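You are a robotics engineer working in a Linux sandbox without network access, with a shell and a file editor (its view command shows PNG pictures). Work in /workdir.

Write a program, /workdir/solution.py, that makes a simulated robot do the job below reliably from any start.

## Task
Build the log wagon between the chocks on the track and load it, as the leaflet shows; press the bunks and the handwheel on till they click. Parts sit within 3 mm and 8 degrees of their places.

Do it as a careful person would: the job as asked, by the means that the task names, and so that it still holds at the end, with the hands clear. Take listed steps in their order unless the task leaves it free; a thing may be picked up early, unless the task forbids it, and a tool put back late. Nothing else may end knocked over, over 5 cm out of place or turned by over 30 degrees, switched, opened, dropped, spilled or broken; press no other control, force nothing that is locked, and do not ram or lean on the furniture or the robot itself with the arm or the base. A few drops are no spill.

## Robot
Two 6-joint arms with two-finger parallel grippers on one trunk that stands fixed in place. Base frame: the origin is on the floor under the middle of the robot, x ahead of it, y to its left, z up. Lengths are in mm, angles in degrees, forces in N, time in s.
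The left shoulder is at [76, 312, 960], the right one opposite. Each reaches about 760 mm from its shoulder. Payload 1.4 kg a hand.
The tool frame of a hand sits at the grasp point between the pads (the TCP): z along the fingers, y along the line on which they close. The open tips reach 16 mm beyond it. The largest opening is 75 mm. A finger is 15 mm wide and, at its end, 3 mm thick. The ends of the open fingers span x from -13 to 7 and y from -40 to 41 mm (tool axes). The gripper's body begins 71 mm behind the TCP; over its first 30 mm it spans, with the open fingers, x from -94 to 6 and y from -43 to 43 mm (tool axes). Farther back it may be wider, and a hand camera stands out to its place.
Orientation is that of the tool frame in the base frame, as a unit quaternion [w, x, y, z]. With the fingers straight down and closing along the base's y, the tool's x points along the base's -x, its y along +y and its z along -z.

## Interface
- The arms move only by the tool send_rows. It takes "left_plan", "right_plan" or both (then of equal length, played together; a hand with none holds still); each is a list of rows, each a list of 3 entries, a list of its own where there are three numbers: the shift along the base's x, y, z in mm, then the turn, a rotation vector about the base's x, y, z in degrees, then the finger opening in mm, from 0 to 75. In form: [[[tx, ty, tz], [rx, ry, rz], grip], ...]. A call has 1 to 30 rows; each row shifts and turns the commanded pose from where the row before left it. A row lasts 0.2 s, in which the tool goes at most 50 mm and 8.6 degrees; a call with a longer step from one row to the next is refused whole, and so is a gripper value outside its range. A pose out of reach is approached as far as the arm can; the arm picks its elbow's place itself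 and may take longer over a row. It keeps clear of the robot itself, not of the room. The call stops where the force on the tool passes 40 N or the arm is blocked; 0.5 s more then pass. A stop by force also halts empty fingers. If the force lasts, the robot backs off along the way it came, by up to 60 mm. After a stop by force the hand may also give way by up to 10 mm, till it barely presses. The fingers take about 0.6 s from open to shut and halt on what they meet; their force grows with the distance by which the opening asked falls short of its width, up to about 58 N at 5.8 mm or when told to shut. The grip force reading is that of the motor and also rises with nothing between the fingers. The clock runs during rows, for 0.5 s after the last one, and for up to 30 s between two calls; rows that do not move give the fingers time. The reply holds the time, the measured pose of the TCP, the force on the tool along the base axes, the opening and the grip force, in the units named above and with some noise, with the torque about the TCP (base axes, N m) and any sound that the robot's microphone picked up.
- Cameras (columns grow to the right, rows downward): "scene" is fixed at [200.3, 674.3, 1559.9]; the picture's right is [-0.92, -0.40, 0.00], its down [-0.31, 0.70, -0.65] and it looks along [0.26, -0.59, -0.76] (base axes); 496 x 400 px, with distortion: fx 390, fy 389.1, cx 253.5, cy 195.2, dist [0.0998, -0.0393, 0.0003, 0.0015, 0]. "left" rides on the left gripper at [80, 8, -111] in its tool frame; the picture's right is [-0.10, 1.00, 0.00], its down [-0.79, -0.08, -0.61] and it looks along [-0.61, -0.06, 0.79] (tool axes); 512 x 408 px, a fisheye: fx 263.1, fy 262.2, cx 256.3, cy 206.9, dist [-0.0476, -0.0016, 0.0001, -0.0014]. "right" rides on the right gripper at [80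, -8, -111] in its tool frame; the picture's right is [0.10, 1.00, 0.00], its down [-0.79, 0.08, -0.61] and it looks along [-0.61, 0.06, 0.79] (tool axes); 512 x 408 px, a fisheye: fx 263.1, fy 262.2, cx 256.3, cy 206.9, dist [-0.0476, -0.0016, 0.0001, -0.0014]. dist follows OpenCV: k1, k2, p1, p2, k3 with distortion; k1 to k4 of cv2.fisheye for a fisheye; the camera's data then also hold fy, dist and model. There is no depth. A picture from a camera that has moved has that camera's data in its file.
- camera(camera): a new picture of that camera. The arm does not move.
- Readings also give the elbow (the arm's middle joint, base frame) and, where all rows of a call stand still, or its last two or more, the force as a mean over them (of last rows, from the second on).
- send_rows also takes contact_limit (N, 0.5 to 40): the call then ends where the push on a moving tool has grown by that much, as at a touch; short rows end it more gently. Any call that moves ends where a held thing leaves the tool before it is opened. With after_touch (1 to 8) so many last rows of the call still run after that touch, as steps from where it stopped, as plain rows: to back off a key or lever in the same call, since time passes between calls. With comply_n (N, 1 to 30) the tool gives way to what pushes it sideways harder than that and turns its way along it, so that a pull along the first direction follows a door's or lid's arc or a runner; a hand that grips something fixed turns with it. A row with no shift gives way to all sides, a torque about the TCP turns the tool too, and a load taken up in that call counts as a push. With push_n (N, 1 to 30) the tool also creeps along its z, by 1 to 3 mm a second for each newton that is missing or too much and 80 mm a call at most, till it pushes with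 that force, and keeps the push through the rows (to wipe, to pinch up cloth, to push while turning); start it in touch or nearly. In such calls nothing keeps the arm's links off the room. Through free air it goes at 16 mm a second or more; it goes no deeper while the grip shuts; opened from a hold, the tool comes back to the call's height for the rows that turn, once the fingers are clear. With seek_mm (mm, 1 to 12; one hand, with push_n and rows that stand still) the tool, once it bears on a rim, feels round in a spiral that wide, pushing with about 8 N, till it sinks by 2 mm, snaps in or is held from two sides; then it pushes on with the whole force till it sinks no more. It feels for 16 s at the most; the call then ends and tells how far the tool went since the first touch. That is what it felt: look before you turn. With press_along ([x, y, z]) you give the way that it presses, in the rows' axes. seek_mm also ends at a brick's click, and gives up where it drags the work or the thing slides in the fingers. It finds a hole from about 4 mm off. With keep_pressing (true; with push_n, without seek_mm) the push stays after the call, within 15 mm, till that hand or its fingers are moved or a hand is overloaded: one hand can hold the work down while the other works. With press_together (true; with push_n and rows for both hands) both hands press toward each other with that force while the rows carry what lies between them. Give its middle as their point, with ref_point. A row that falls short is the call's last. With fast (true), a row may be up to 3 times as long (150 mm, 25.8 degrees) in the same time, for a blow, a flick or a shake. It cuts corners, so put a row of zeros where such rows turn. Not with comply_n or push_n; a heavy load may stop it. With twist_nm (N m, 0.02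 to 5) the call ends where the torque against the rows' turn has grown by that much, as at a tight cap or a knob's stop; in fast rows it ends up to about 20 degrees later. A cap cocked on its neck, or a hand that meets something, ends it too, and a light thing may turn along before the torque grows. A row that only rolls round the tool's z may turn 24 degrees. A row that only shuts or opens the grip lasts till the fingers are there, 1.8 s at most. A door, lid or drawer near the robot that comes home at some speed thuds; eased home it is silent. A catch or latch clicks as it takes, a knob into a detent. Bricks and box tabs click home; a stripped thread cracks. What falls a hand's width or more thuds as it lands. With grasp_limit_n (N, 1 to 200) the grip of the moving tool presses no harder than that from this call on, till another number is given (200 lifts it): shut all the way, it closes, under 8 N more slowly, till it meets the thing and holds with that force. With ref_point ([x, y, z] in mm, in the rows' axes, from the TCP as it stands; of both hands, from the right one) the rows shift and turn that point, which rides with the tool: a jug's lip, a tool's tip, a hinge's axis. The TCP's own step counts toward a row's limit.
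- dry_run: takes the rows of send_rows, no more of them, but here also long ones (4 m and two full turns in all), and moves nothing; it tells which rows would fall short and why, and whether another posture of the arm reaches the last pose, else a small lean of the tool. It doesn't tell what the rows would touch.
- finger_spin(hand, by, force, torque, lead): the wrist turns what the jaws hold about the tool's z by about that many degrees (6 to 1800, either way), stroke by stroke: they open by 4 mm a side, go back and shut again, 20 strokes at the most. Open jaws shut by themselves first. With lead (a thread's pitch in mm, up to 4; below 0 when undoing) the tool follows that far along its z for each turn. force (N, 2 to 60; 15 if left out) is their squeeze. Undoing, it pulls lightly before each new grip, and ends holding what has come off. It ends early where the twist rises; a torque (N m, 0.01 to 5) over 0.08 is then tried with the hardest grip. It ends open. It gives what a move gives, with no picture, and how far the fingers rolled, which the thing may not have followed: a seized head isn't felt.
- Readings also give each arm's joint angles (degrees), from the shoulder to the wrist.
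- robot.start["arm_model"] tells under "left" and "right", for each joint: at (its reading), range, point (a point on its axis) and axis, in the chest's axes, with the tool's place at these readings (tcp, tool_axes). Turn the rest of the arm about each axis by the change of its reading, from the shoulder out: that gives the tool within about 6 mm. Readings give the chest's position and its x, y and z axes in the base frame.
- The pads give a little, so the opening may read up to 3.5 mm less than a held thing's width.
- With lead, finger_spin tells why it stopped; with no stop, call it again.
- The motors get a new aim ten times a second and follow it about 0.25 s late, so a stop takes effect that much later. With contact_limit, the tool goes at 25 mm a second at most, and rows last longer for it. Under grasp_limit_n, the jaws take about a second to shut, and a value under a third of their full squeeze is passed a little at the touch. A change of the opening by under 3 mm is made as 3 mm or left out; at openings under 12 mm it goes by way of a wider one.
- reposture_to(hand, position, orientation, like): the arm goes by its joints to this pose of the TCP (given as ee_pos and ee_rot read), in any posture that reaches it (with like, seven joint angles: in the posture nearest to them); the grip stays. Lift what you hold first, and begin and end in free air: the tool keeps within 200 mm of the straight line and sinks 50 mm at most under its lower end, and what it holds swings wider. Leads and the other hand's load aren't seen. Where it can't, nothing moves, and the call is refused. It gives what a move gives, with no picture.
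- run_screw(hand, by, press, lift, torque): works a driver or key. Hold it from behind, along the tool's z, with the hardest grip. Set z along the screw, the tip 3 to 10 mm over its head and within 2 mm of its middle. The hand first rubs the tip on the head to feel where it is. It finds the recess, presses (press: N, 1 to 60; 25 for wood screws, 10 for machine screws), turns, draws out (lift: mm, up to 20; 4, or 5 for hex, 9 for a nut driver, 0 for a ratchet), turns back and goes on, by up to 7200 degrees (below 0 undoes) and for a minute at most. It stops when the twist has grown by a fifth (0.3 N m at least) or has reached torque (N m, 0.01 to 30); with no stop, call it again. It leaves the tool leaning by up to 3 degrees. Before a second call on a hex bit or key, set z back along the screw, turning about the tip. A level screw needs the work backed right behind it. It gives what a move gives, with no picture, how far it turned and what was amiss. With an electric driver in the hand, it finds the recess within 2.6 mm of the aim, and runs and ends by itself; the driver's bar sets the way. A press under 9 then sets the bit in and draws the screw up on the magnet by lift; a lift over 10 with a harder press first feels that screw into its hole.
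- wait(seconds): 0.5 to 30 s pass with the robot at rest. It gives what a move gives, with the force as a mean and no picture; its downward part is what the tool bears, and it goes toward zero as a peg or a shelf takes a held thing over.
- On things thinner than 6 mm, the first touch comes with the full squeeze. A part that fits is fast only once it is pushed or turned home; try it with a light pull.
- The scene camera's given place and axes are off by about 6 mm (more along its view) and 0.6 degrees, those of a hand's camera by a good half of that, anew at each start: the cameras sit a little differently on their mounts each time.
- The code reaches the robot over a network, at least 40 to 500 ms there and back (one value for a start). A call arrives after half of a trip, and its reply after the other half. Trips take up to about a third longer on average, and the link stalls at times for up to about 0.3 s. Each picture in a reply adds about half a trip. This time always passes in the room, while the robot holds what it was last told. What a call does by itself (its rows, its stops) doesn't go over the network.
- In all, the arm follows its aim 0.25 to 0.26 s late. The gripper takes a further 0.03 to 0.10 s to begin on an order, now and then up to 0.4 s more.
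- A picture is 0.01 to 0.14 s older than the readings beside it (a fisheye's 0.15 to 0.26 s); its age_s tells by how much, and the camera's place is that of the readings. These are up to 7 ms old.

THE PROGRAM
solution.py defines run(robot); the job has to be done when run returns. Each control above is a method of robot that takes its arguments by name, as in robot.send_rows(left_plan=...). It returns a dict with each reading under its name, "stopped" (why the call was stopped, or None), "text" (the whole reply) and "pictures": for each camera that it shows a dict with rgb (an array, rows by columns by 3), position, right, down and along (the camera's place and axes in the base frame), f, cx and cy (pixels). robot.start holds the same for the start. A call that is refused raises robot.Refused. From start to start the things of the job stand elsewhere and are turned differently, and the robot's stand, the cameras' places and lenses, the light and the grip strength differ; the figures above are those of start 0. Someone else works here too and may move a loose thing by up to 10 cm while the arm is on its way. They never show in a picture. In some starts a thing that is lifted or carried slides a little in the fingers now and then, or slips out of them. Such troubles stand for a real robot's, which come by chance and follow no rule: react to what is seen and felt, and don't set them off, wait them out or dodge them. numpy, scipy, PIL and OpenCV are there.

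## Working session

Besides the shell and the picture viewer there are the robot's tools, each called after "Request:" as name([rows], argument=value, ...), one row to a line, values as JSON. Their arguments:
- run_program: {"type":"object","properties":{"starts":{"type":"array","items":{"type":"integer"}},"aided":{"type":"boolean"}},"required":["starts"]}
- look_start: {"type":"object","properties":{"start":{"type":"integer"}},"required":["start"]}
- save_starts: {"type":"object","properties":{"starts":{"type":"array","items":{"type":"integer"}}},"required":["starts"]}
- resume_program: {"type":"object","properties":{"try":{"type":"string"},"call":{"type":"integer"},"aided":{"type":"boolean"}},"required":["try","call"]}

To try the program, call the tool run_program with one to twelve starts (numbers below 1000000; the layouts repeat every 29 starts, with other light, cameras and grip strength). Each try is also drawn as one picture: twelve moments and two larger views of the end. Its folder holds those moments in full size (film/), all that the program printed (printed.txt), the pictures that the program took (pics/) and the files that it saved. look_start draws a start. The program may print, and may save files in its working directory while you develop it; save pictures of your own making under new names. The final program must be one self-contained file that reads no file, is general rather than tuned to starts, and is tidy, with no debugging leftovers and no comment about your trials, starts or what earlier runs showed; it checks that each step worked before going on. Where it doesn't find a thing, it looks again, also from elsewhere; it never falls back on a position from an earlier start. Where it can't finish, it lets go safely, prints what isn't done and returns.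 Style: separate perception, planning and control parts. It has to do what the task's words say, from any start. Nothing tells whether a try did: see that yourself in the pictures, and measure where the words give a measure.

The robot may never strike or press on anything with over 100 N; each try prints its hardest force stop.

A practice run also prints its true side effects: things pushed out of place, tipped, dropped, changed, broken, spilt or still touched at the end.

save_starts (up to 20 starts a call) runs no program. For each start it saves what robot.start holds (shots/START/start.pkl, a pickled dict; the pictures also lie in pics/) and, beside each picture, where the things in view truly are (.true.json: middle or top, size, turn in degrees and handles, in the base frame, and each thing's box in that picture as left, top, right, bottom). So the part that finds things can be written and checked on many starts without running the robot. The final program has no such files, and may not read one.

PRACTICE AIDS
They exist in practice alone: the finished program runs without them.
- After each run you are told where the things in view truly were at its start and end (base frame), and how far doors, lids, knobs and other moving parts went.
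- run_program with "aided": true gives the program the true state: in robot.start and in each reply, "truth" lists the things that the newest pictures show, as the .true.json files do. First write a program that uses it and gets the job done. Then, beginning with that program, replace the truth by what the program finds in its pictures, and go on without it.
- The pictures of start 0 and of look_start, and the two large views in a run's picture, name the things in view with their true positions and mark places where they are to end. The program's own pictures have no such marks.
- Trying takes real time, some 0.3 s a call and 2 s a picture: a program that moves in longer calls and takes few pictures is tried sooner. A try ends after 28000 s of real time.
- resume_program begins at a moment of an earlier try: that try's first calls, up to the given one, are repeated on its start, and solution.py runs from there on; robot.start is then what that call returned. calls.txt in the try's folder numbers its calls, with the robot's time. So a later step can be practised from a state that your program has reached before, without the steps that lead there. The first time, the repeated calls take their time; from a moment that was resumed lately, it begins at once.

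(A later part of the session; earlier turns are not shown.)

Request:
run_program(starts=[74,75,76,77,78,79,80,81,83,84,85,86])

```text
start 74: the program ran to its end; ended at 1599 s after 931 calls; force stops 0; side effects: none; picture: runs/065_start74/film.png
truly, at the start (base frame, mm): wheelset middle [320.0, -204.0, 764.0], turned 95.0 degrees; wheelset middle [319.0, -279.0, 764.0], turned 80.0 degrees; wagon frame middle [424.0, 309.0, 785.0], turned 7.0 degrees; knuckle coupler middle [466.0, 226.0, 756.0], turned -83.0 degrees; knuckle coupler middle [657.0, 303.0, 748.0], turned -95.0 degrees; stake middle [314.0, 207.0, 783.0], turned -83.0 degrees; stake middle [350.0, 211.0, 783.0], turned -83.0 degrees; stake middle [387.0, 216.0, 783.0], turned -83.0 degrees; stake middle [424.0, 220.0, 783.0], turned -83.0 degrees; log middle [567.0, -304.0, 765.0], turned -92.0 degrees; log middle [511.0, -302.0, 765.0], turned -92.0 degrees; log middle [455.0, -300.0, 765.0], turned -92.0 degrees; log bunk middle [385.0, -365.0, 757.0], turned -174.0 degrees; log bunk middle [308.0, -391.0, 757.0], turned 52.0 degrees; brake handwheel middle [604.0, 217.0, 748.0], turned -137.0 degrees; wagon frame board middle [429.0, 269.0, 752.0], turned -83.0 degrees
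truly, at the end (base frame, mm): wheelset middle [486.0, 52.0, 784.0], turned 90.0 degrees; wheelset middle [486.0, -52.0, 784.0], turned 90.0 degrees; wagon frame middle [486.0, 0.0, 810.0], turned -90.0 degrees; knuckle coupler middle [486.0, 126.0, 803.0], turned 90.0 degrees; knuckle coupler middle [487.0, -126.0, 803.0], turned -90.0 degrees; stake middle [452.0, -52.0, 850.0], turned -70.0 degrees; stake middle [522.0, -52.0, 850.0], turned -71.0 degrees; stake middle [521.0, 52.0, 850.0], turned -133.0 degrees; stake middle [451.0, 52.0, 850.0], turned -13.0 degrees; log middle [487.0, 0.0, 870.0], turned -90.0 degrees; log middle [471.0, 0.0, 845.0], turned 90.0 degrees; log middle [502.0, -1.0, 845.0], turned -90.0 degrees; log bunk middle [486.0, 52.0, 823.0], turned -90.0 degrees; log bunk middle [487.0, -52.0, 823.0], turned 90.0 degrees; brake handwheel middle [461.0, -98.0, 845.0], turned -159.0 degrees; wheel and log board middle [453.0, -300.0, 748.0], turned -92.0 degrees
The wagon is built and loaded.
calls 931 cpu 229

start 75: the program ran to its end; ended at 1780 s after 990 calls; force stops 0; side effects: none; picture: runs/065_start75/film.png
truly, at the start (base frame, mm): wheelset middle [297.0, -167.0, 764.0], turned -55.0 degrees; wheelset middle [315.0, -246.0, 764.0], turned -92.0 degrees; wagon frame middle [414.0, 368.0, 785.0], turned 3.0 degrees; knuckle coupler middle [356.0, 249.0, 756.0], turned -168.0 degrees; knuckle coupler middle [611.0, 233.0, 748.0], turned -71.0 degrees; stake middle [297.0, 274.0, 783.0], turned -87.0 degrees; stake middle [334.0, 276.0, 783.0], turned -87.0 degrees; stake middle [371.0, 277.0, 783.0], turned -87.0 degrees; stake middle [408.0, 279.0, 783.0], turned -87.0 degrees; log middle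 [566.0, -253.0, 765.0], turned -91.0 degrees; log middle [510.0, -251.0, 765.0], turned -91.0 degrees; log middle [454.0, -250.0, 765.0], turned -91.0 degrees; log bunk middle [368.0, -288.0, 757.0], turned -91.0 degrees; log bunk middle [367.0, -336.0, 757.0], turned -91.0 degrees; brake handwheel middle [692.0, 291.0, 748.0], turned -79.0 degrees; chocked track middle [485.0, 50.0, 758.0], turned -90.0 degrees
truly, at the end (base frame, mm): wheelset middle [485.0, 102.0, 784.0], turned -90.0 degrees; wheelset middle [485.0, -2.0, 784.0], turned -90.0 degrees; wagon frame middle [486.0, 50.0, 810.0], turned -90.0 degrees; knuckle coupler middle [485.0, 176.0, 803.0], turned 90.0 degrees; knuckle coupler middle [486.0, -76.0, 803.0], turned -90.0 degrees; stake middle [450.0, 102.0, 850.0], turned -155.0 degrees; stake middle [451.0, -2.0, 850.0], turned 166.0 degrees; stake middle [521.0, 102.0, 850.0], turned -165.0 degrees; stake middle [521.0, -2.0, 850.0], turned -135.0 degrees; log middle [485.0, 49.0, 870.0], turned -90.0 degrees; log middle [469.0, 49.0, 845.0], turned -90.0 degrees; log middle [502.0, 49.0, 845.0], turned -89.0 degrees; log bunk middle [485.0, 102.0, 823.0], turned -89.0 degrees; log bunk middle [486.0, -2.0, 823.0], turned -90.0 degrees; brake handwheel middle [460.0, -48.0, 845.0], turned -110.0 degrees; wagon frame board middle [417.0, 328.0, 752.0], turned -87.0 degrees
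The wagon is built and loaded.
calls 990 cpu 261

start 76: the program ran to its end; ended at 1695 s after 993 calls; force stops 0; side effects: none; picture: runs/065_start76/film.png
truly, at the start (base frame, mm): wheelset middle [390.0, -72.0, 764.0], turned 178.0 degrees; wheelset middle [309.0, -293.0, 764.0], turned -33.0 degrees; wagon frame middle [429.0, 407.0, 785.0], turned -4.0 degrees; knuckle coupler middle [473.0, 332.0, 756.0], turned 137.0 degrees; knuckle coupler middle [641.0, 333.0, 748.0], turned -178.0 degrees; stake middle [301.0, 328.0, 783.0], turned -94.0 degrees; stake middle [338.0, 325.0, 783.0], turned -94.0 degrees; stake middle [375.0, 323.0, 783.0], turned -94.0 degrees; stake middle [412.0, 320.0, 783.0], turned -94.0 degrees; log middle [559.0, -175.0, 765.0], turned -90.0 degrees; log middle [503.0, -175.0, 765.0], turned -90.0 degrees; log middle [447.0, -175.0, 765.0], turned -90.0 degrees; log bunk middle [336.0, -207.0, 757.0], turned -94.0 degrees; log bunk middle [288.0, -140.0, 753.0], turned 3.0 degrees; brake handwheel middle [537.0, 273.0, 756.0], turned 179.0 degrees; chocked track middle [485.0, 100.0, 758.0], turned -90.0 degrees
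truly, at the end (base frame, mm): wheelset middle [486.0, 152.0, 784.0], turned -90.0 degrees; wheelset middle [485.0, 48.0, 784.0], turned -91.0 degrees; wagon frame middle [486.0, 100.0, 810.0], turned -91.0 degrees; knuckle coupler middle [488.0, 226.0, 803.0], turned 89.0 degrees; knuckle coupler middle [484.0, -26.0, 803.0], turned -91.0 degrees; stake middle [450.0, 49.0, 850.0], turned -48.0 degrees; stake middle [521.0, 152.0, 850.0], turned -44.0 degrees; stake middle [520.0, 48.0, 850.0], turned -76.0 degrees; stake middle [451.0, 152.0, 850.0], turned 134.0 degrees; log middle [559.0, -175.0, 765.0], turned -90.0 degrees; log middle [500.0, 103.0, 845.0], turned -90.0 degrees; log middle [469.0, 101.0, 845.0], turned -91.0 degrees; log bunk middle [487.0, 152.0, 823.0], turned -90.0 degrees; log bunk middle [485.0, 48.0, 823.0], turned -91.0 degrees; brake handwheel middle [458.0, 2.0, 845.0], turned 76.0 degrees; wagon frame board middle [427.0, 367.0, 752.0], turned -94.0 degrees
CRASH  File "solution.py", line 2861, in build
    self.fill()
   
calls 993 cpu 275

start 77: the program ran to its end; ended at 1625 s after 1054 calls; force stops 0; side effects: none; picture: runs/065_start77/film.png
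truly, at the start (base frame, mm): wheelset middle [421.0, -128.0, 764.0], turned 0.0 degrees; wheelset middle [458.0, -215.0, 768.0], turned -89.0 degrees; wagon frame middle [560.0, 365.0, 785.0], turned 2.0 degrees; knuckle coupler middle [586.0, 270.0, 756.0], turned 93.0 degrees; knuckle coupler middle [638.0, 292.0, 756.0], turned -86.0 degrees; stake middle [441.0, 273.0, 783.0], turned -88.0 degrees; stake middle [478.0, 274.0, 783.0], turned -88.0 degrees; stake middle [515.0, 275.0, 783.0], turned -88.0 degrees; stake middle [552.0, 276.0, 783.0], turned -88.0 degrees; log middle [654.0, -226.0, 765.0], turned -89.0 degrees; log middle [598.0, -227.0, 765.0], turned -89.0 degrees; log middle [542.0, -228.0, 765.0], turned -89.0 degrees; log bunk middle [459.0, -269.0, 757.0], turned -89.0 degrees; log bunk middle [416.0, -355.0, 755.0], turned 169.0 degrees; brake handwheel middle [679.0, 220.0, 748.0], turned 70.0 degrees; wagon frame board middle [561.0, 325.0, 752.0], turned -88.0 degrees
truly, at the end (base frame, mm): wheelset middle [586.0, 102.0, 784.0], turned 90.0 degrees; wheelset middle [586.0, -2.0, 784.0], turned -90.0 degrees; wagon frame middle [586.0, 50.0, 810.0], turned -90.0 degrees; knuckle coupler middle [586.0, 176.0, 803.0], turned 90.0 degrees; knuckle coupler middle [587.0, -76.0, 803.0], turned -90.0 degrees; stake middle [621.0, 102.0, 850.0], turned -78.0 degrees; stake middle [551.0, -2.0, 850.0], turned -170.0 degrees; stake middle [621.0, -3.0, 850.0], turned -135.0 degrees; stake middle [551.0, 102.0, 850.0], turned -130.0 degrees; log middle [586.0, 49.0, 870.0], turned -90.0 degrees; log middle [570.0, 50.0, 845.0], turned 90.0 degrees; log middle [601.0, 49.0, 845.0], turned -90.0 degrees; log bunk middle [586.0, -2.0,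 823.0], turned -91.0 degrees; log bunk middle [586.0, 102.0, 823.0], turned 90.0 degrees; brake handwheel middle [560.0, -48.0, 845.0], turned 55.0 degrees; wagon frame board middle [562.0, 325.0, 752.0], turned -88.0 degrees
The wagon is built and loaded.
calls 1054 cpu 265

start 78: the program ran to its end; ended at 2152 s after 1356 calls; force stops 0; side effects: none; picture: runs/065_start78/film.png
truly, at the start (base frame, mm): wheelset middle [356.0, -157.0, 768.0], turned -89.0 degrees; wheelset middle [357.0, -219.0, 768.0], turned -89.0 degrees; wagon frame middle [446.0, 364.0, 785.0], turned -3.0 degrees; knuckle coupler middle [478.0, 248.0, 756.0], turned 77.0 degrees; knuckle coupler middle [520.0, 273.0, 756.0], turned -93.0 degrees; stake middle [320.0, 283.0, 783.0], turned -93.0 degrees; stake middle [357.0, 281.0, 783.0], turned -93.0 degrees; stake middle [394.0, 279.0, 783.0], turned -93.0 degrees; stake middle [431.0, 277.0, 783.0], turned -93.0 degrees; log middle [553.0, -229.0, 765.0], turned -89.0 degrees; log middle [497.0, -230.0, 765.0], turned -89.0 degrees; log middle [441.0, -231.0, 765.0], turned -89.0 degrees; log bunk middle [356.0, -285.0, 757.0], turned -86.0 degrees; log bunk middle [297.0, -351.0, 753.0], turned -136.0 degrees; brake handwheel middle [736.0, 314.0, 748.0], turned -64.0 degrees; chocked track middle [485.0, 50.0, 758.0], turned -90.0 degrees
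truly, at the end (base frame, mm): wheelset middle [485.0, -2.0, 784.0], turned -89.0 degrees; wagon frame middle [485.0, 50.0, 810.0], turned -89.0 degrees; knuckle coupler middle [487.0, -76.0, 803.0], turned -89.0 degrees; stake middle [449.0, 102.0, 850.0], turned -150.0 degrees; stake middle [521.0, -1.0, 850.0], turned -52.0 degrees; stake middle [520.0, 103.0, 850.0], turned -21.0 degrees; stake middle [451.0, -2.0, 850.0], turned -102.0 degrees; log middle [485.0, 51.0, 870.0], turned -89.0 degrees; log middle [500.0, 49.0, 845.0], turned -89.0 degrees; log middle [469.0, 50.0, 845.0], turned -89.0 degrees; log bunk middle [484.0, 102.0, 823.0], turned -89.0 degrees; log bunk middle [486.0, -2.0, 823.0], turned 91.0 degrees; brake handwheel middle [461.0, -48.0, 845.0], turned -130.0 degrees; wagon frame board middle [445.0, 324.0, 752.0], turned -93.0 degrees; yellow duster middle [554.0, -463.0, 765.0], its own corners [[538.0, -499.0, 743.0], [430.0, -480.0, 747.0], [512.0, -467.0, 794.0], [672.0, -499.0, 744.0]], 27% lying open; wheel and log board middle [439.0, -232.0, 748.0], turned -89.0 degrees
The wagon is built and loaded.
calls 1356 cpu 358

start 79: the program ran to its end; ended at 1518 s after 997 calls; force stops 0; side effects: none; picture: runs/065_start79/film.png
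truly, at the start (base frame, mm): wheelset middle [372.0, -42.0, 768.0], turned -56.0 degrees; wheelset middle [413.0, -127.0, 768.0], turned -91.0 degrees; wagon frame middle [465.0, 461.0, 785.0], turned 9.0 degrees; knuckle coupler middle [512.0, 368.0, 756.0], turned 142.0 degrees; knuckle coupler middle [722.0, 426.0, 748.0], turned -154.0 degrees; stake middle [359.0, 354.0, 783.0], turned -81.0 degrees; stake middle [395.0, 360.0, 783.0], turned -81.0 degrees; stake middle [432.0, 366.0, 783.0], turned -81.0 degrees; stake middle [468.0, 372.0, 783.0], turned -81.0 degrees; log middle [609.0, -143.0, 765.0], turned -91.0 degrees; log middle [553.0, -143.0, 765.0], turned -91.0 degrees; log middle [497.0, -142.0, 765.0], turned -91.0 degrees; log bunk middle [413.0, -181.0, 757.0], turned -91.0 degrees; log bunk middle [431.0, -247.0, 757.0], turned 83.0 degrees; brake handwheel middle [697.0, 482.0, 748.0], turned 138.0 degrees; chocked track middle [535.0, 150.0, 758.0], turned -90.0 degrees
truly, at the end (base frame, mm): wheelset middle [535.0, 202.0, 784.0], turned 90.0 degrees; wheelset middle [535.0, 98.0, 784.0], turned -90.0 degrees; wagon frame middle [536.0, 150.0, 810.0], turned -90.0 degrees; knuckle coupler middle [535.0, 276.0, 803.0], turned 90.0 degrees; knuckle coupler middle [536.0, 24.0, 803.0], turned -90.0 degrees; stake middle [501.0, 98.0, 850.0], turned -53.0 degrees; stake middle [500.0, 202.0, 850.0], turned -52.0 degrees; stake middle [571.0, 97.0, 850.0], turned -124.0 degrees; stake middle [571.0, 202.0, 850.0], turned -97.0 degrees; log middle [535.0, 150.0, 871.0], turned 90.0 degrees; log middle [520.0, 149.0, 845.0], turned -90.0 degrees; log middle [550.0, 151.0, 845.0], turned -90.0 degrees; log bunk middle [536.0, 98.0,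 823.0], turned -91.0 degrees; log bunk middle [536.0, 202.0, 823.0], turned 90.0 degrees; brake handwheel middle [510.0, 52.0, 845.0], turned 148.0 degrees; wagon frame board middle [472.0, 422.0, 752.0], turned -81.0 degrees
The wagon is built and loaded.
calls 997 cpu 233

start 80: the program ran to its end; ended at 2487 s after 1473 calls; force stops 0; side effects: none; picture: runs/065_start80/film.png
truly, at the start (base frame, mm): wheelset middle [347.0, -14.0, 764.0], turned 155.0 degrees; wheelset middle [393.0, -112.0, 768.0], turned -92.0 degrees; wagon frame middle [498.0, 467.0, 785.0], turned 4.0 degrees; knuckle coupler middle [539.0, 371.0, 756.0], turned 71.0 degrees; knuckle coupler middle [605.0, 317.0, 748.0], turned -16.0 degrees; stake middle [382.0, 371.0, 783.0], turned -86.0 degrees; stake middle [419.0, 373.0, 783.0], turned -86.0 degrees; stake middle [456.0, 376.0, 783.0], turned -86.0 degrees; stake middle [493.0, 378.0, 783.0], turned -86.0 degrees; log middle [589.0, -134.0, 765.0], turned -92.0 degrees; log middle [533.0, -132.0, 765.0], turned -92.0 degrees; log middle [477.0, -130.0, 765.0], turned -92.0 degrees; log bunk middle [391.0, -166.0, 757.0], turned -92.0 degrees; log bunk middle [362.0, -243.0, 756.0], turned -26.0 degrees; brake handwheel middle [796.0, 385.0, 748.0], turned -2.0 degrees; wagon frame board middle [500.0, 427.0, 752.0], turned -86.0 degrees
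truly, at the end (base frame, mm): wheelset middle [535.0, 202.0, 784.0], turned -90.0 degrees; wheelset middle [536.0, 98.0, 784.0], turned -90.0 degrees; wagon frame middle [535.0, 151.0, 810.0], turned -90.0 degrees; knuckle coupler middle [535.0, 276.0, 803.0], turned 90.0 degrees; knuckle coupler middle [536.0, 25.0, 803.0], turned -90.0 degrees; stake middle [500.0, 98.0, 850.0], turned -118.0 degrees; stake middle [570.0, 99.0, 850.0], turned -44.0 degrees; stake middle [570.0, 203.0, 850.0], turned -171.0 degrees; stake middle [500.0, 202.0, 850.0], turned 149.0 degrees; log middle [534.0, 151.0, 871.0], turned 90.0 degrees; log middle [519.0, 150.0, 845.0], turned -90.0 degrees; log middle [549.0, 152.0, 845.0], turned -90.0 degrees; log bunk middle [535.0, 99.0, 823.0], turned -89.0 degrees; log bunk middle [535.0, 203.0, 823.0], turned 91.0 degrees; brake handwheel middle [509.0, 53.0, 845.0], turned -8.0 degrees; wagon frame board middle [501.0, 427.0, 752.0], turned -86.0 degrees
CRASH  File "solution.py", line 2861, in build
    self.fill()
   
calls 1473 cpu 407

start 81: the program ran to its end; ended at 2078 s after 1316 calls; force stops 0; side effects: none; picture: runs/065_start81/film.png
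truly, at the start (base frame, mm): wheelset middle [414.0, -152.0, 760.0], turned 99.0 degrees; wheelset middle [463.0, -261.0, 768.0], turned -90.0 degrees; wagon frame middle [530.0, 302.0, 785.0], turned -1.0 degrees; knuckle coupler middle [525.0, 182.0, 756.0], turned -23.0 degrees; knuckle coupler middle [788.0, 208.0, 748.0], turned 149.0 degrees; stake middle [406.0, 217.0, 783.0], turned -91.0 degrees; stake middle [443.0, 216.0, 783.0], turned -91.0 degrees; stake middle [480.0, 215.0, 783.0], turned -91.0 degrees; stake middle [517.0, 214.0, 783.0], turned -91.0 degrees; log middle [659.0, -275.0, 765.0], turned -90.0 degrees; log middle [603.0, -275.0, 765.0], turned -90.0 degrees; log middle [547.0, -275.0, 765.0], turned -90.0 degrees; log bunk middle [463.0, -315.0, 757.0], turned -90.0 degrees; log bunk middle [488.0, -390.0, 756.0], turned 16.0 degrees; brake handwheel middle [669.0, 206.0, 756.0], turned -97.0 degrees; wagon frame board middle [529.0, 262.0, 752.0], turned -91.0 degrees
truly, at the end (base frame, mm): wheelset middle [586.0, 52.0, 784.0], turned 90.0 degrees; wheelset middle [586.0, -52.0, 784.0], turned -90.0 degrees; wagon frame middle [587.0, 0.0, 810.0], turned -90.0 degrees; knuckle coupler middle [587.0, 126.0, 803.0], turned 90.0 degrees; knuckle coupler middle [587.0, -126.0, 803.0], turned -90.0 degrees; stake middle [622.0, -53.0, 850.0], turned -141.0 degrees; stake middle [551.0, 51.0, 850.0], turned 7.0 degrees; stake middle [622.0, 52.0, 850.0], turned -61.0 degrees; stake middle [551.0, -52.0, 850.0], turned -149.0 degrees; log middle [586.0, 1.0, 870.0], turned -90.0 degrees; log middle [570.0, 0.0, 845.0], turned 90.0 degrees; log middle [602.0, -1.0, 845.0], turned -90.0 degrees; log bunk middle [587.0, -52.0, 823.0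], turned -90.0 degrees; log bunk middle [587.0, 52.0, 823.0], turned -90.0 degrees; brake handwheel middle [561.0, -98.0, 845.0], turned -178.0 degrees; wagon frame board middle [529.0, 262.0, 752.0], turned -91.0 degrees
The wagon is built and loaded.
calls 1316 cpu 339

start 83: the program ran to its end; ended at 2110 s after 1268 calls; force stops 0; side effects: none; picture: runs/065_start83/film.png
truly, at the start (base frame, mm): wheelset middle [383.0, -73.0, 768.0], turned 99.0 degrees; wheelset middle [375.0, -123.0, 768.0], turned 79.0 degrees; wagon frame middle [495.0, 405.0, 785.0], turned 0.0 degrees; knuckle coupler middle [527.0, 318.0, 756.0], turned -90.0 degrees; knuckle coupler middle [667.0, 395.0, 748.0], turned -156.0 degrees; stake middle [373.0, 317.0, 783.0], turned -90.0 degrees; stake middle [410.0, 317.0, 783.0], turned -90.0 degrees; stake middle [447.0, 317.0, 783.0], turned -90.0 degrees; stake middle [484.0, 317.0, 783.0], turned -90.0 degrees; log middle [590.0, -209.0, 765.0], turned -99.0 degrees; log middle [535.0, -200.0, 765.0], turned -99.0 degrees; log middle [479.0, -191.0, 765.0], turned -99.0 degrees; log bunk middle [390.0, -218.0, 757.0], turned -99.0 degrees; log bunk middle [398.0, -291.0, 757.0], turned -35.0 degrees; brake handwheel middle [574.0, 268.0, 748.0], turned 108.0 degrees; wagon frame board middle [495.0, 365.0, 752.0], turned -90.0 degrees
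truly, at the end (base frame, mm): wheelset middle [536.0, 152.0, 784.0], turned 90.0 degrees; wheelset middle [536.0, 48.0, 784.0], turned 90.0 degrees; wagon frame middle [537.0, 100.0, 810.0], turned -90.0 degrees; knuckle coupler middle [537.0, 225.0, 803.0], turned 90.0 degrees; knuckle coupler middle [537.0, -26.0, 803.0], turned -90.0 degrees; stake middle [572.0, 152.0, 850.0], turned -97.0 degrees; stake middle [501.0, 151.0, 850.0], turned 140.0 degrees; stake middle [572.0, 48.0, 850.0], turned -44.0 degrees; stake middle [500.0, 47.0, 850.0], turned -128.0 degrees; log middle [551.0, 99.0, 845.0], turned -90.0 degrees; log middle [535.0, 99.0, 870.0], turned -90.0 degrees; log middle [520.0, 100.0, 845.0], turned -90.0 degrees; log bunk middle [537.0, 48.0, 823.0], turned -89.0 degrees; log bunk middle [537.0, 152.0, 823.0], turned 90.0 degrees; brake handwheel middle [511.0, 2.0, 845.0], turned -37.0 degrees; wagon frame board middle [496.0, 366.0, 752.0], turned -90.0 degrees
The wagon is built and loaded.
calls 1268 cpu 484

start 84: the program ran to its end; ended at 1816 s after 947 calls; force stops 0; side effects: none; picture: runs/065_start84/film.png
truly, at the start (base frame, mm): wheelset middle [289.0, -186.0, 768.0], turned -127.0 degrees; wheelset middle [313.0, -261.0, 768.0], turned -90.0 degrees; wagon frame middle [386.0, 319.0, 785.0], turned 2.0 degrees; knuckle coupler middle [420.0, 233.0, 756.0], turned -88.0 degrees; knuckle coupler middle [539.0, 226.0, 754.0], turned -22.0 degrees; stake middle [266.0, 227.0, 783.0], turned -88.0 degrees; stake middle [303.0, 228.0, 783.0], turned -88.0 degrees; stake middle [340.0, 230.0, 783.0], turned -88.0 degrees; stake middle [377.0, 231.0, 783.0], turned -88.0 degrees; log middle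 [509.0, -275.0, 765.0], turned -90.0 degrees; log middle [453.0, -275.0, 765.0], turned -90.0 degrees; log middle [397.0, -275.0, 765.0], turned -90.0 degrees; log bunk middle [329.0, -379.0, 757.0], turned -4.0 degrees; log bunk middle [239.0, -386.0, 751.0], turned -173.0 degrees; brake handwheel middle [592.0, 203.0, 748.0], turned -94.0 degrees; wheel and log board middle [395.0, -275.0, 748.0], turned -90.0 degrees
truly, at the end (base frame, mm): wheelset middle [435.0, -52.0, 784.0], turned -91.0 degrees; wheelset middle [435.0, 52.0, 784.0], turned -91.0 degrees; wagon frame middle [435.0, 0.0, 810.0], turned -91.0 degrees; knuckle coupler middle [436.0, 126.0, 803.0], turned 89.0 degrees; knuckle coupler middle [433.0, -125.0, 803.0], turned -94.0 degrees; stake middle [399.0, 52.0, 850.0], turned -50.0 degrees; stake middle [397.0, -52.0, 850.0], turned -77.0 degrees; stake middle [471.0, 52.0, 850.0], turned -57.0 degrees; stake middle [469.0, -52.0, 850.0], turned -45.0 degrees; log middle [450.0, 0.0, 845.0], turned -91.0 degrees; log middle [434.0, 0.0, 870.0], turned -91.0 degrees; log middle [417.0, 1.0, 845.0], turned -91.0 degrees; log bunk middle [436.0, 52.0, 823.0], turned 90.0 degrees; log bunk middle [434.0, -52.0, 823.0], turned 90.0 degrees; brake handwheel middle [408.0, -97.0, 845.0], turned -125.0 degrees; wheel and log board middle [395.0, -275.0, 748.0], turned -90.0 degrees
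The wagon is built and loaded.
calls 947 cpu 237

start 85: the program ran to its end; ended at 2593 s after 1284 calls; force stops 0; side effects: none; picture: runs/065_start85/film.png
truly, at the start (base frame, mm): wheelset middle [310.0, -61.0, 768.0], turned -17.0 degrees; wheelset middle [346.0, -133.0, 768.0], turned -88.0 degrees; wagon frame middle [441.0, 445.0, 785.0], turned 1.0 degrees; knuckle coupler middle [475.0, 358.0, 756.0], turned -89.0 degrees; knuckle coupler middle [697.0, 388.0, 748.0], turned -93.0 degrees; stake middle [321.0, 354.0, 783.0], turned -89.0 degrees; stake middle [358.0, 355.0, 783.0], turned -89.0 degrees; stake middle [395.0, 356.0, 783.0], turned -89.0 degrees; stake middle [432.0, 357.0, 783.0], turned -89.0 degrees; log middle [542.0, -140.0, 765.0], turned -88.0 degrees; log middle [486.0, -142.0, 765.0], turned -88.0 degrees; log middle [430.0, -144.0, 765.0], turned -88.0 degrees; log bunk middle [348.0, -187.0, 757.0], turned -88.0 degrees; log bunk middle [349.0, -235.0, 757.0], turned -88.0 degrees; brake handwheel middle [598.0, 472.0, 748.0], turned -108.0 degrees; wagon frame board middle [442.0, 405.0, 752.0], turned -89.0 degrees
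truly, at the end (base frame, mm): wheelset middle [486.0, 203.0, 784.0], turned 90.0 degrees; wheelset middle [485.0, 98.0, 784.0], turned -90.0 degrees; wagon frame middle [485.0, 151.0, 810.0], turned -90.0 degrees; knuckle coupler middle [485.0, 277.0, 803.0], turned 90.0 degrees; knuckle coupler middle [484.0, 25.0, 803.0], turned -90.0 degrees; stake middle [449.0, 99.0, 850.0], turned -161.0 degrees; stake middle [519.0, 99.0, 850.0], turned 13.0 degrees; stake middle [450.0, 203.0, 850.0], turned -73.0 degrees; stake middle [522.0, 203.0, 850.0], turned 45.0 degrees; log middle [485.0, 150.0, 870.0], turned -91.0 degrees; log middle [468.0, 150.0, 845.0], turned -91.0 degrees; log middle [501.0, 153.0, 845.0], turned -92.0 degrees; log bunk middle [485.0, 99.0, 823.0], turned -90.0 degrees; log bunk middle [485.0, 203.0, 823.0], turned -90.0 degrees; brake handwheel middle [458.0, 53.0, 845.0], turned -65.0 degrees; wagon frame board middle [442.0, 405.0, 752.0], turned -89.0 degrees
Not done: far log
calls 1284 cpu 354

start 86: the program ran to its end; ended at 942 s after 547 calls; force stops 0; side effects: none; picture: runs/065_start86/film.png
truly, at the start (base frame, mm): wheelset middle [273.0, -214.0, 768.0], turned 117.0 degrees; wheelset middle [312.0, -296.0, 768.0], turned -88.0 degrees; wagon frame middle [385.0, 296.0, 785.0], turned 3.0 degrees; knuckle coupler middle [422.0, 211.0, 756.0], turned -87.0 degrees; knuckle coupler middle [687.0, 250.0, 748.0], turned -25.0 degrees; stake middle [268.0, 202.0, 783.0], turned -87.0 degrees; stake middle [305.0, 204.0, 783.0], turned -87.0 degrees; stake middle [342.0, 206.0, 783.0], turned -87.0 degrees; stake middle [379.0, 208.0, 783.0], turned -87.0 degrees; log middle [508.0, -304.0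, 765.0], turned -88.0 degrees; log middle [452.0, -306.0, 765.0], turned -88.0 degrees; log middle [396.0, -307.0, 765.0], turned -88.0 degrees; log bunk middle [314.0, -350.0, 757.0], turned -88.0 degrees; log bunk middle [225.0, -327.0, 751.0], turned 13.0 degrees; brake handwheel middle [528.0, 198.0, 756.0], turned -88.0 degrees; chocked track middle [435.0, 0.0, 758.0], turned -90.0 degrees
truly, at the end (base frame, mm): 
CRASH  File "solution.py", line 2861, in build
    self.fill()
   
calls 547 cpu 228
```

```bash
cd /workdir; for r in 74 75 77 78 79 81 83 84; do echo "== $r"; grep -E "PRINT|BLOCKERS|UNSNAPPED|heard: (pop|thud)" runs/065_start$r/log.txt | grep -v -E "calls|wagon is" | cut -c1-150 | head -8; done; for r in 76 80 85; do echo "== $r"; grep -E "RESULT.* log|PRINT|BLOCKERS|PLAN.* log|  search" runs/065_start$r/log.txt | cut -c1-190 | head -24; done
```

```text
== 74
== 75
== 77
== 78
[308 108s] PRINT right coupler: the coupler is not where it was
[684 210s] PRINT handwheel: the handwheel does not go in
[1191 305s] PRINT top log: the right arm was stopped: stopped in row 4 (right hand): the held thing left the tool; the commanded pose is now the measu
[1212 308s] PRINT top log: the right arm was stopped: stopped in row 5 (right hand): the held thing left the tool; the commanded pose is now the measu
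== 79
== 81
[296 108s] PRINT right coupler: the coupler is not where it was
[351 116s] PRINT right coupler: the stake is not where it was
[417 134s] PRINT right coupler: the coupler is not where it was
[570 171s] PRINT left bunk: the bunk is not where it was
[583 173s] PRINT left bunk: the bunk is not where it was
[1296 329s] PRINT last look: the coupler is not where it was
== 83
[603 276s] PRINT handwheel: the handwheel is not where it was
[627 309s] PRINT handwheel: the fingers shut to 0 mm on the handwheel
[665 353s] PRINT handwheel: the fingers shut to 0 mm on the handwheel
== 84
== 76
[466 138s]    search [382.21   3.16 742.23]
[811 198s] PLAN far log [ 518.88 -170.82  765.01] right cost 1.3 take [ 0.02  0.5  -0.86] 46 put [ 0.3   0.5  -0.81] 38 stage None 0.1s
[859 208s]    run RESULT far log [ 0.83 -2.81 -0.05] 0.3
[859 215s] PLAN near log [ 462.87 -170.71  765.01] right cost 6.4 take [ 0.04  0.34 -0.94] 46 put [ 0.72  0.35 -0.61] 38 stage None 7.0s
[893 221s] PRINT near log: the log is not where it was
[898 222s] PRINT near log: the log is not where it was
[921 227s]    search [358.99  77.   756.84]
[921 233s] PLAN near log [358.99  77.   756.84] left cost 5.4 take [ 0.09 -0.15 -0.98] 46 put [ 0.75 -0.19 -0.63] 38 stage None 6.5s
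[978 244s]    run RESULT near log [-0.44 -0.23  0.35] 0.1
[992 247s]    search [516.97 107.78 844.19]
[992 247s] PLAN BLOCKERS far log [('log', array([516.97, 107.78, 844.19]))]
[992 250s] PRINT far log: no hand has room to put it in
[992 250s] PLAN BLOCKERS far log [('log', array([516.97, 107.78, 844.19]))]
[992 252s] PRINT far log: no hand has room to put it in
[992 252s] PLAN BLOCKERS far log [('log', array([516.97, 107.78, 844.19]))]
[992 255s] PRINT far log: no hand has room to put it in
[992 255s] PLAN BLOCKERS far log [('log', array([516.97, 107.78, 844.19]))]
[992 258s] PRINT far log: no hand has room to put it in
[992 258s] PLAN BLOCKERS far log [('log', array([516.97, 107.78, 844.19]))]
[992 261s] PRINT far log: no hand has room to put it in
[992 261s] PLAN BLOCKERS far log [('log', array([516.97, 107.78, 844.19]))]
[992 264s] PRINT far log: no hand has room to put it in
[992 264s] PLAN BLOCKERS far log [('log', array([516.97, 107.78, 844.19]))]
[992 266s] PRINT far log: no hand has room to put it in
== 80
[264 99s] PRINT right coupler: the coupler is not where it was
[276 109s]    search [661.01 278.4  741.61]
[292 122s] PRINT right coupler: the left arm was stopped: stopped in row 10 (left hand): the held thing left the tool; the commanded pose is now the measured one
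[298 125s]    search [373.93 161.6  741.69]
[384 144s] PRINT left bunk: the left arm was stopped: stopped in row 8 (left hand): the held thing left the tool; the commanded pose is now the measured one
[390 147s]    search [408.18  61.8  741.84]
[587 178s]    search [490.64 378.08 751.85]
[723 200s] PRINT handwheel: the handwheel does not go in
[865 229s] PRINT handwheel: the handwheel does not go in
[873 234s]    search [534.48 150.65 773.96]
[893 237s]    search [381.52 163.14 745.65]
[1129 279s] PRINT near stake of the left bunk: the left arm was stopped: stopped in row 6 (left hand): the held thing left the tool; the commanded pose is now the measured one
[1135 282s]    search [490.6  359.8  754.15]
[1261 335s] PLAN far log [ 474.8  -129.69  765.21] left cost 1.0 take [ 0.16 -0.5  -0.85] 46 put [ 0.15 -0.5  -0.85] 38 stage None 0.9s
[1310 346s]    run RESULT far log [-1.04 -2.33 -0.12] 0.7
[1310 353s] PLAN near log [ 530.61 -132.2   765.69] right cost 6.2 take [ 0.1   0.35 -0.93] 46 put [ 0.72  0.34 -0.6 ] 38 stage None 7.4s
[1357 364s]    run RESULT near log [ 0.09 -0.41  0.05] 0.3
[1357 366s] PLAN top log [ 586.61 -134.26  765.13] right cost 0.9 take [ 0.19  0.34 -0.92] 46 put [-0.3   0.17 -0.94] 42 stage [333.2   59.74 756.33] 1.8s
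[1371 367s] PRINT top log: the right arm was stopped: stopped in row 6 (right hand): the held thing left the tool; the commanded pose is now the measured one
[1377 369s]    search [ 586.49 -137.52  765.28]
[1377 370s] PLAN top log [ 586.49 -137.52  765.28] right cost 0.9 take [ 0.18 -0.   -0.98] 46 put [ 0.  0. -1.] 42 stage [333.2   59.74 756.33] 1.6s
[1404 373s] PLAN top log [332.44  61.18 756.33] left cost 0.4 take [ 0. -0. -1.] 46 put [ 0.17 -0.   -0.98] 38 stage None 0.2s
[1453 386s]    run RESULT top log [-0.09  0.06  0.  ] 0.4
[1472 396s]    search [547.44 152.65 846.15]
== 85
[768 181s] PLAN far log [ 424.62 -148.56  765.12] left cost 0.9 take [ 0.15 -0.49 -0.86] 46 put [-0.   -0.5  -0.87] 38 stage None 0.3s
[829 191s]    run RESULT far log [-0.49  0.    0.04] 0.6
[829 198s] PLAN near log [ 480.55 -146.56  765.6 ] right cost 5.8 take [ 0.04  0.35 -0.94] 46 put [ 0.61  0.34 -0.72] 38 stage None 6.9s
[877 208s]    run RESULT near log [0.46 0.26 0.05] 0.3
[877 208s] PLAN top log [ 536.28 -145.13  765.65] right cost 2.3 take [-0.08  0.64 -0.77] 46 put [ 0.14  0.64 -0.75] 38 stage None 0.4s
[937 219s]    run RESULT top log [-0.13 -0.3  -0.23] 1.1
[956 226s]    search [514.53 197.8  819.18]
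[969 228s]    search [495.63 148.69 843.9 ]
[994 236s]    search [495.72 148.54 843.91]
[1019 246s]    search [495.73 148.66 844.02]
[1044 255s]    search [495.7  148.66 843.93]
[1069 266s]    search [495.73 148.58 843.87]
[1094 276s]    search [495.79 148.48 844.01]
[1119 286s]    search [495.65 148.62 843.95]
[1144 296s]    search [495.56 148.62 844.23]
[1169 306s]    search [495.7  148.57 843.89]
[1194 315s]    search [495.69 148.66 843.93]
[1219 325s]    search [495.64 148.57 844.17]
[1244 334s]    search [463.4  145.63 843.92]
[1258 337s]    search [495.74 148.57 843.89]
[1283 346s]    search [495.75 148.68 844.2 ]
[1283 346s] PLAN BLOCKERS far log [('log', array([495.75, 148.68, 844.2 ]))]
[1283 348s] PRINT far log: no hand has room to put it in
[1283 348s] PLAN BLOCKERS far log [('log', array([495.75, 148.68, 844.2 ]))]
```

```bash
cd /workdir && grep -E "RESULT|PRINT|BLOCKERS|PLAN|  search|RAKED|SNAPPED" runs/065_start86/log.txt | cut -c1-200 | head -40
```

```text
[65 40s]    search [ 203.18 -332.09  750.82]
[65 40s] PLAN left wheelset [ 296.98 -298.6   768.43] right cost 0.3 take [ 0.25  0.03 -0.97] 22 put [ 0.26 -0.   -0.97] 14 stage None 0.3s
[109 48s]    run RESULT left wheelset [-0.52 -0.44  0.16] 0.3
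[109 49s] PLAN right wheelset [ 257.52 -216.62  767.65] right cost 1.0 take [ 0.01  0.37 -0.93] 22 put [ 0.17 -0.   -0.98] 14 stage None 1.0s
[172 59s]    run RESULT right wheelset [0.58 0.16 0.48] 0.8
[172 60s] PLAN frame [369.59 292.77 785.36] left cost 0.0 take [ 0.17  0.01 -0.98] 30 put [ 0.   -0.17 -0.98] 22 stage None 0.1s
[230 81s]    run RESULT frame [-0.5   0.03  0.25] 0.2
[230 86s] PLAN left coupler [406.46 207.59 755.53] left cost 2.7 take [-0.01  0.17 -0.99] 34 put [ 0.   -0.17 -0.98] 26 stage None 4.9s
[273 95s]    run RESULT left coupler [-0.6  -0.1  -0.13] 5.7
[273 104s] PLAN right coupler [671.2  246.91 747.44] left cost 4.5 take [ 0.51 -0.24 -0.82] 34 put [-0.   -0.57 -0.82] 30 stage [310.16 -63.74 742.  ] 8.2s
[300 109s] PLAN right coupler [309.37 -62.35 747.95] right cost 1.9 take [-0.01  0.5  -0.87] 34 put [-0.    0.5  -0.87] 26 stage None 1.8s
[374 126s] PRINT right coupler: the coupler is not where it was
[414 134s]    run RESULT right coupler [-0.55  0.2  -0.12] 5.3
[428 136s]    search [ 420.07 -127.11  796.37]
[428 136s] PLAN left bunk [ 298.14 -352.62  757.12] right cost 1.4 take [ 0.34 -0.01 -0.94] 34 put [ 0.34 -0.   -0.94] 26 stage None 0.2s
[487 146s]    run RESULT left bunk [ 0.02 -0.03  0.39] 0.2
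[487 151s] PLAN right bunk [ 209.98 -330.45  751.1 ] right cost 8.5 take [ 0.08 -0.16 -0.98] 30 put [-0.27  0.81 -0.52] 20 stage [220.16  96.26 742.  ] 5.0s
[523 154s]    search [223.93  94.11 756.29]
[523 159s] PLAN right bunk [223.98  93.95 749.3 ] left cost 9.4 take [-0.14 -0.11 -0.98] 34 put [-0.27 -0.81 -0.52] 24 stage [264.44  -6.8  750.9 ] 4.2s
[525 159s] PRINT right bunk: the left arm was stopped: out of reach
[525 165s] PLAN right bunk [223.98  93.95 749.3 ] left cost 12.4 take [-0.14 -0.11 -0.98] 34 put [-0.27 -0.81 -0.52] 24 stage [264.44  -6.8  750.9 ] 6.0s
[527 165s] PRINT right bunk: the left arm was stopped: out of reach
[527 173s] PLAN right bunk [223.98  93.95 749.3 ] left cost 15.4 take [-0.14 -0.11 -0.98] 34 put [-0.27 -0.81 -0.52] 24 stage [264.44  -6.8  750.9 ] 7.8s
[529 173s] PRINT right bunk: the left arm was stopped: out of reach
[529 179s] PLAN right bunk [223.98  93.95 749.3 ] left cost 18.4 take [-0.14 -0.11 -0.98] 34 put [-0.27 -0.81 -0.52] 24 stage [264.44  -6.8  750.9 ] 6.7s
[531 179s] PRINT right bunk: the left arm was stopped: out of reach
[531 186s] PLAN right bunk [223.98  93.95 749.3 ] left cost 21.4 take [-0.14 -0.11 -0.98] 34 put [-0.27 -0.81 -0.52] 24 stage [264.44  -6.8  750.9 ] 6.6s
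[533 186s] PRINT right bunk: the left arm was stopped: out of reach
[533 192s] PLAN right bunk [223.98  93.95 749.3 ] left cost 24.4 take [-0.14 -0.11 -0.98] 34 put [-0.27 -0.81 -0.52] 24 stage [264.44  -6.8  750.9 ] 5.7s
[535 192s] PRINT right bunk: the left arm was stopped: out of reach
[535 199s] PLAN right bunk [223.98  93.95 749.3 ] left cost 27.4 take [-0.14 -0.11 -0.98] 34 put [-0.27 -0.81 -0.52] 24 stage [264.44  -6.8  750.9 ] 7.4s
[537 199s] PRINT right bunk: the left arm was stopped: out of reach
[537 207s] PLAN right bunk [223.98  93.95 749.3 ] left cost 30.4 take [-0.14 -0.11 -0.98] 34 put [-0.27 -0.81 -0.52] 24 stage [264.44  -6.8  750.9 ] 7.1s
[539 207s] PRINT right bunk: the left arm was stopped: out of reach
[539 214s] PLAN right bunk [223.98  93.95 749.3 ] left cost 33.4 take [-0.14 -0.11 -0.98] 34 put [-0.27 -0.81 -0.52] 24 stage [264.44  -6.8  750.9 ] 7.5s
[541 214s] PRINT right bunk: the left arm was stopped: out of reach
[541 221s] PLAN right bunk [223.98  93.95 749.3 ] left cost 36.4 take [-0.14 -0.11 -0.98] 34 put [-0.27 -0.81 -0.52] 24 stage [264.44  -6.8  750.9 ] 6.7s
[543 221s] PRINT right bunk: the left arm was stopped: out of reach
[543 228s] PLAN right bunk [223.98  93.95 749.3 ] left cost 39.4 take [-0.14 -0.11 -0.98] 34 put [-0.27 -0.81 -0.52] 24 stage [264.44  -6.8  750.9 ] 7.0s
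[545 228s] PRINT right bunk: the left arm was stopped: out of reach
```

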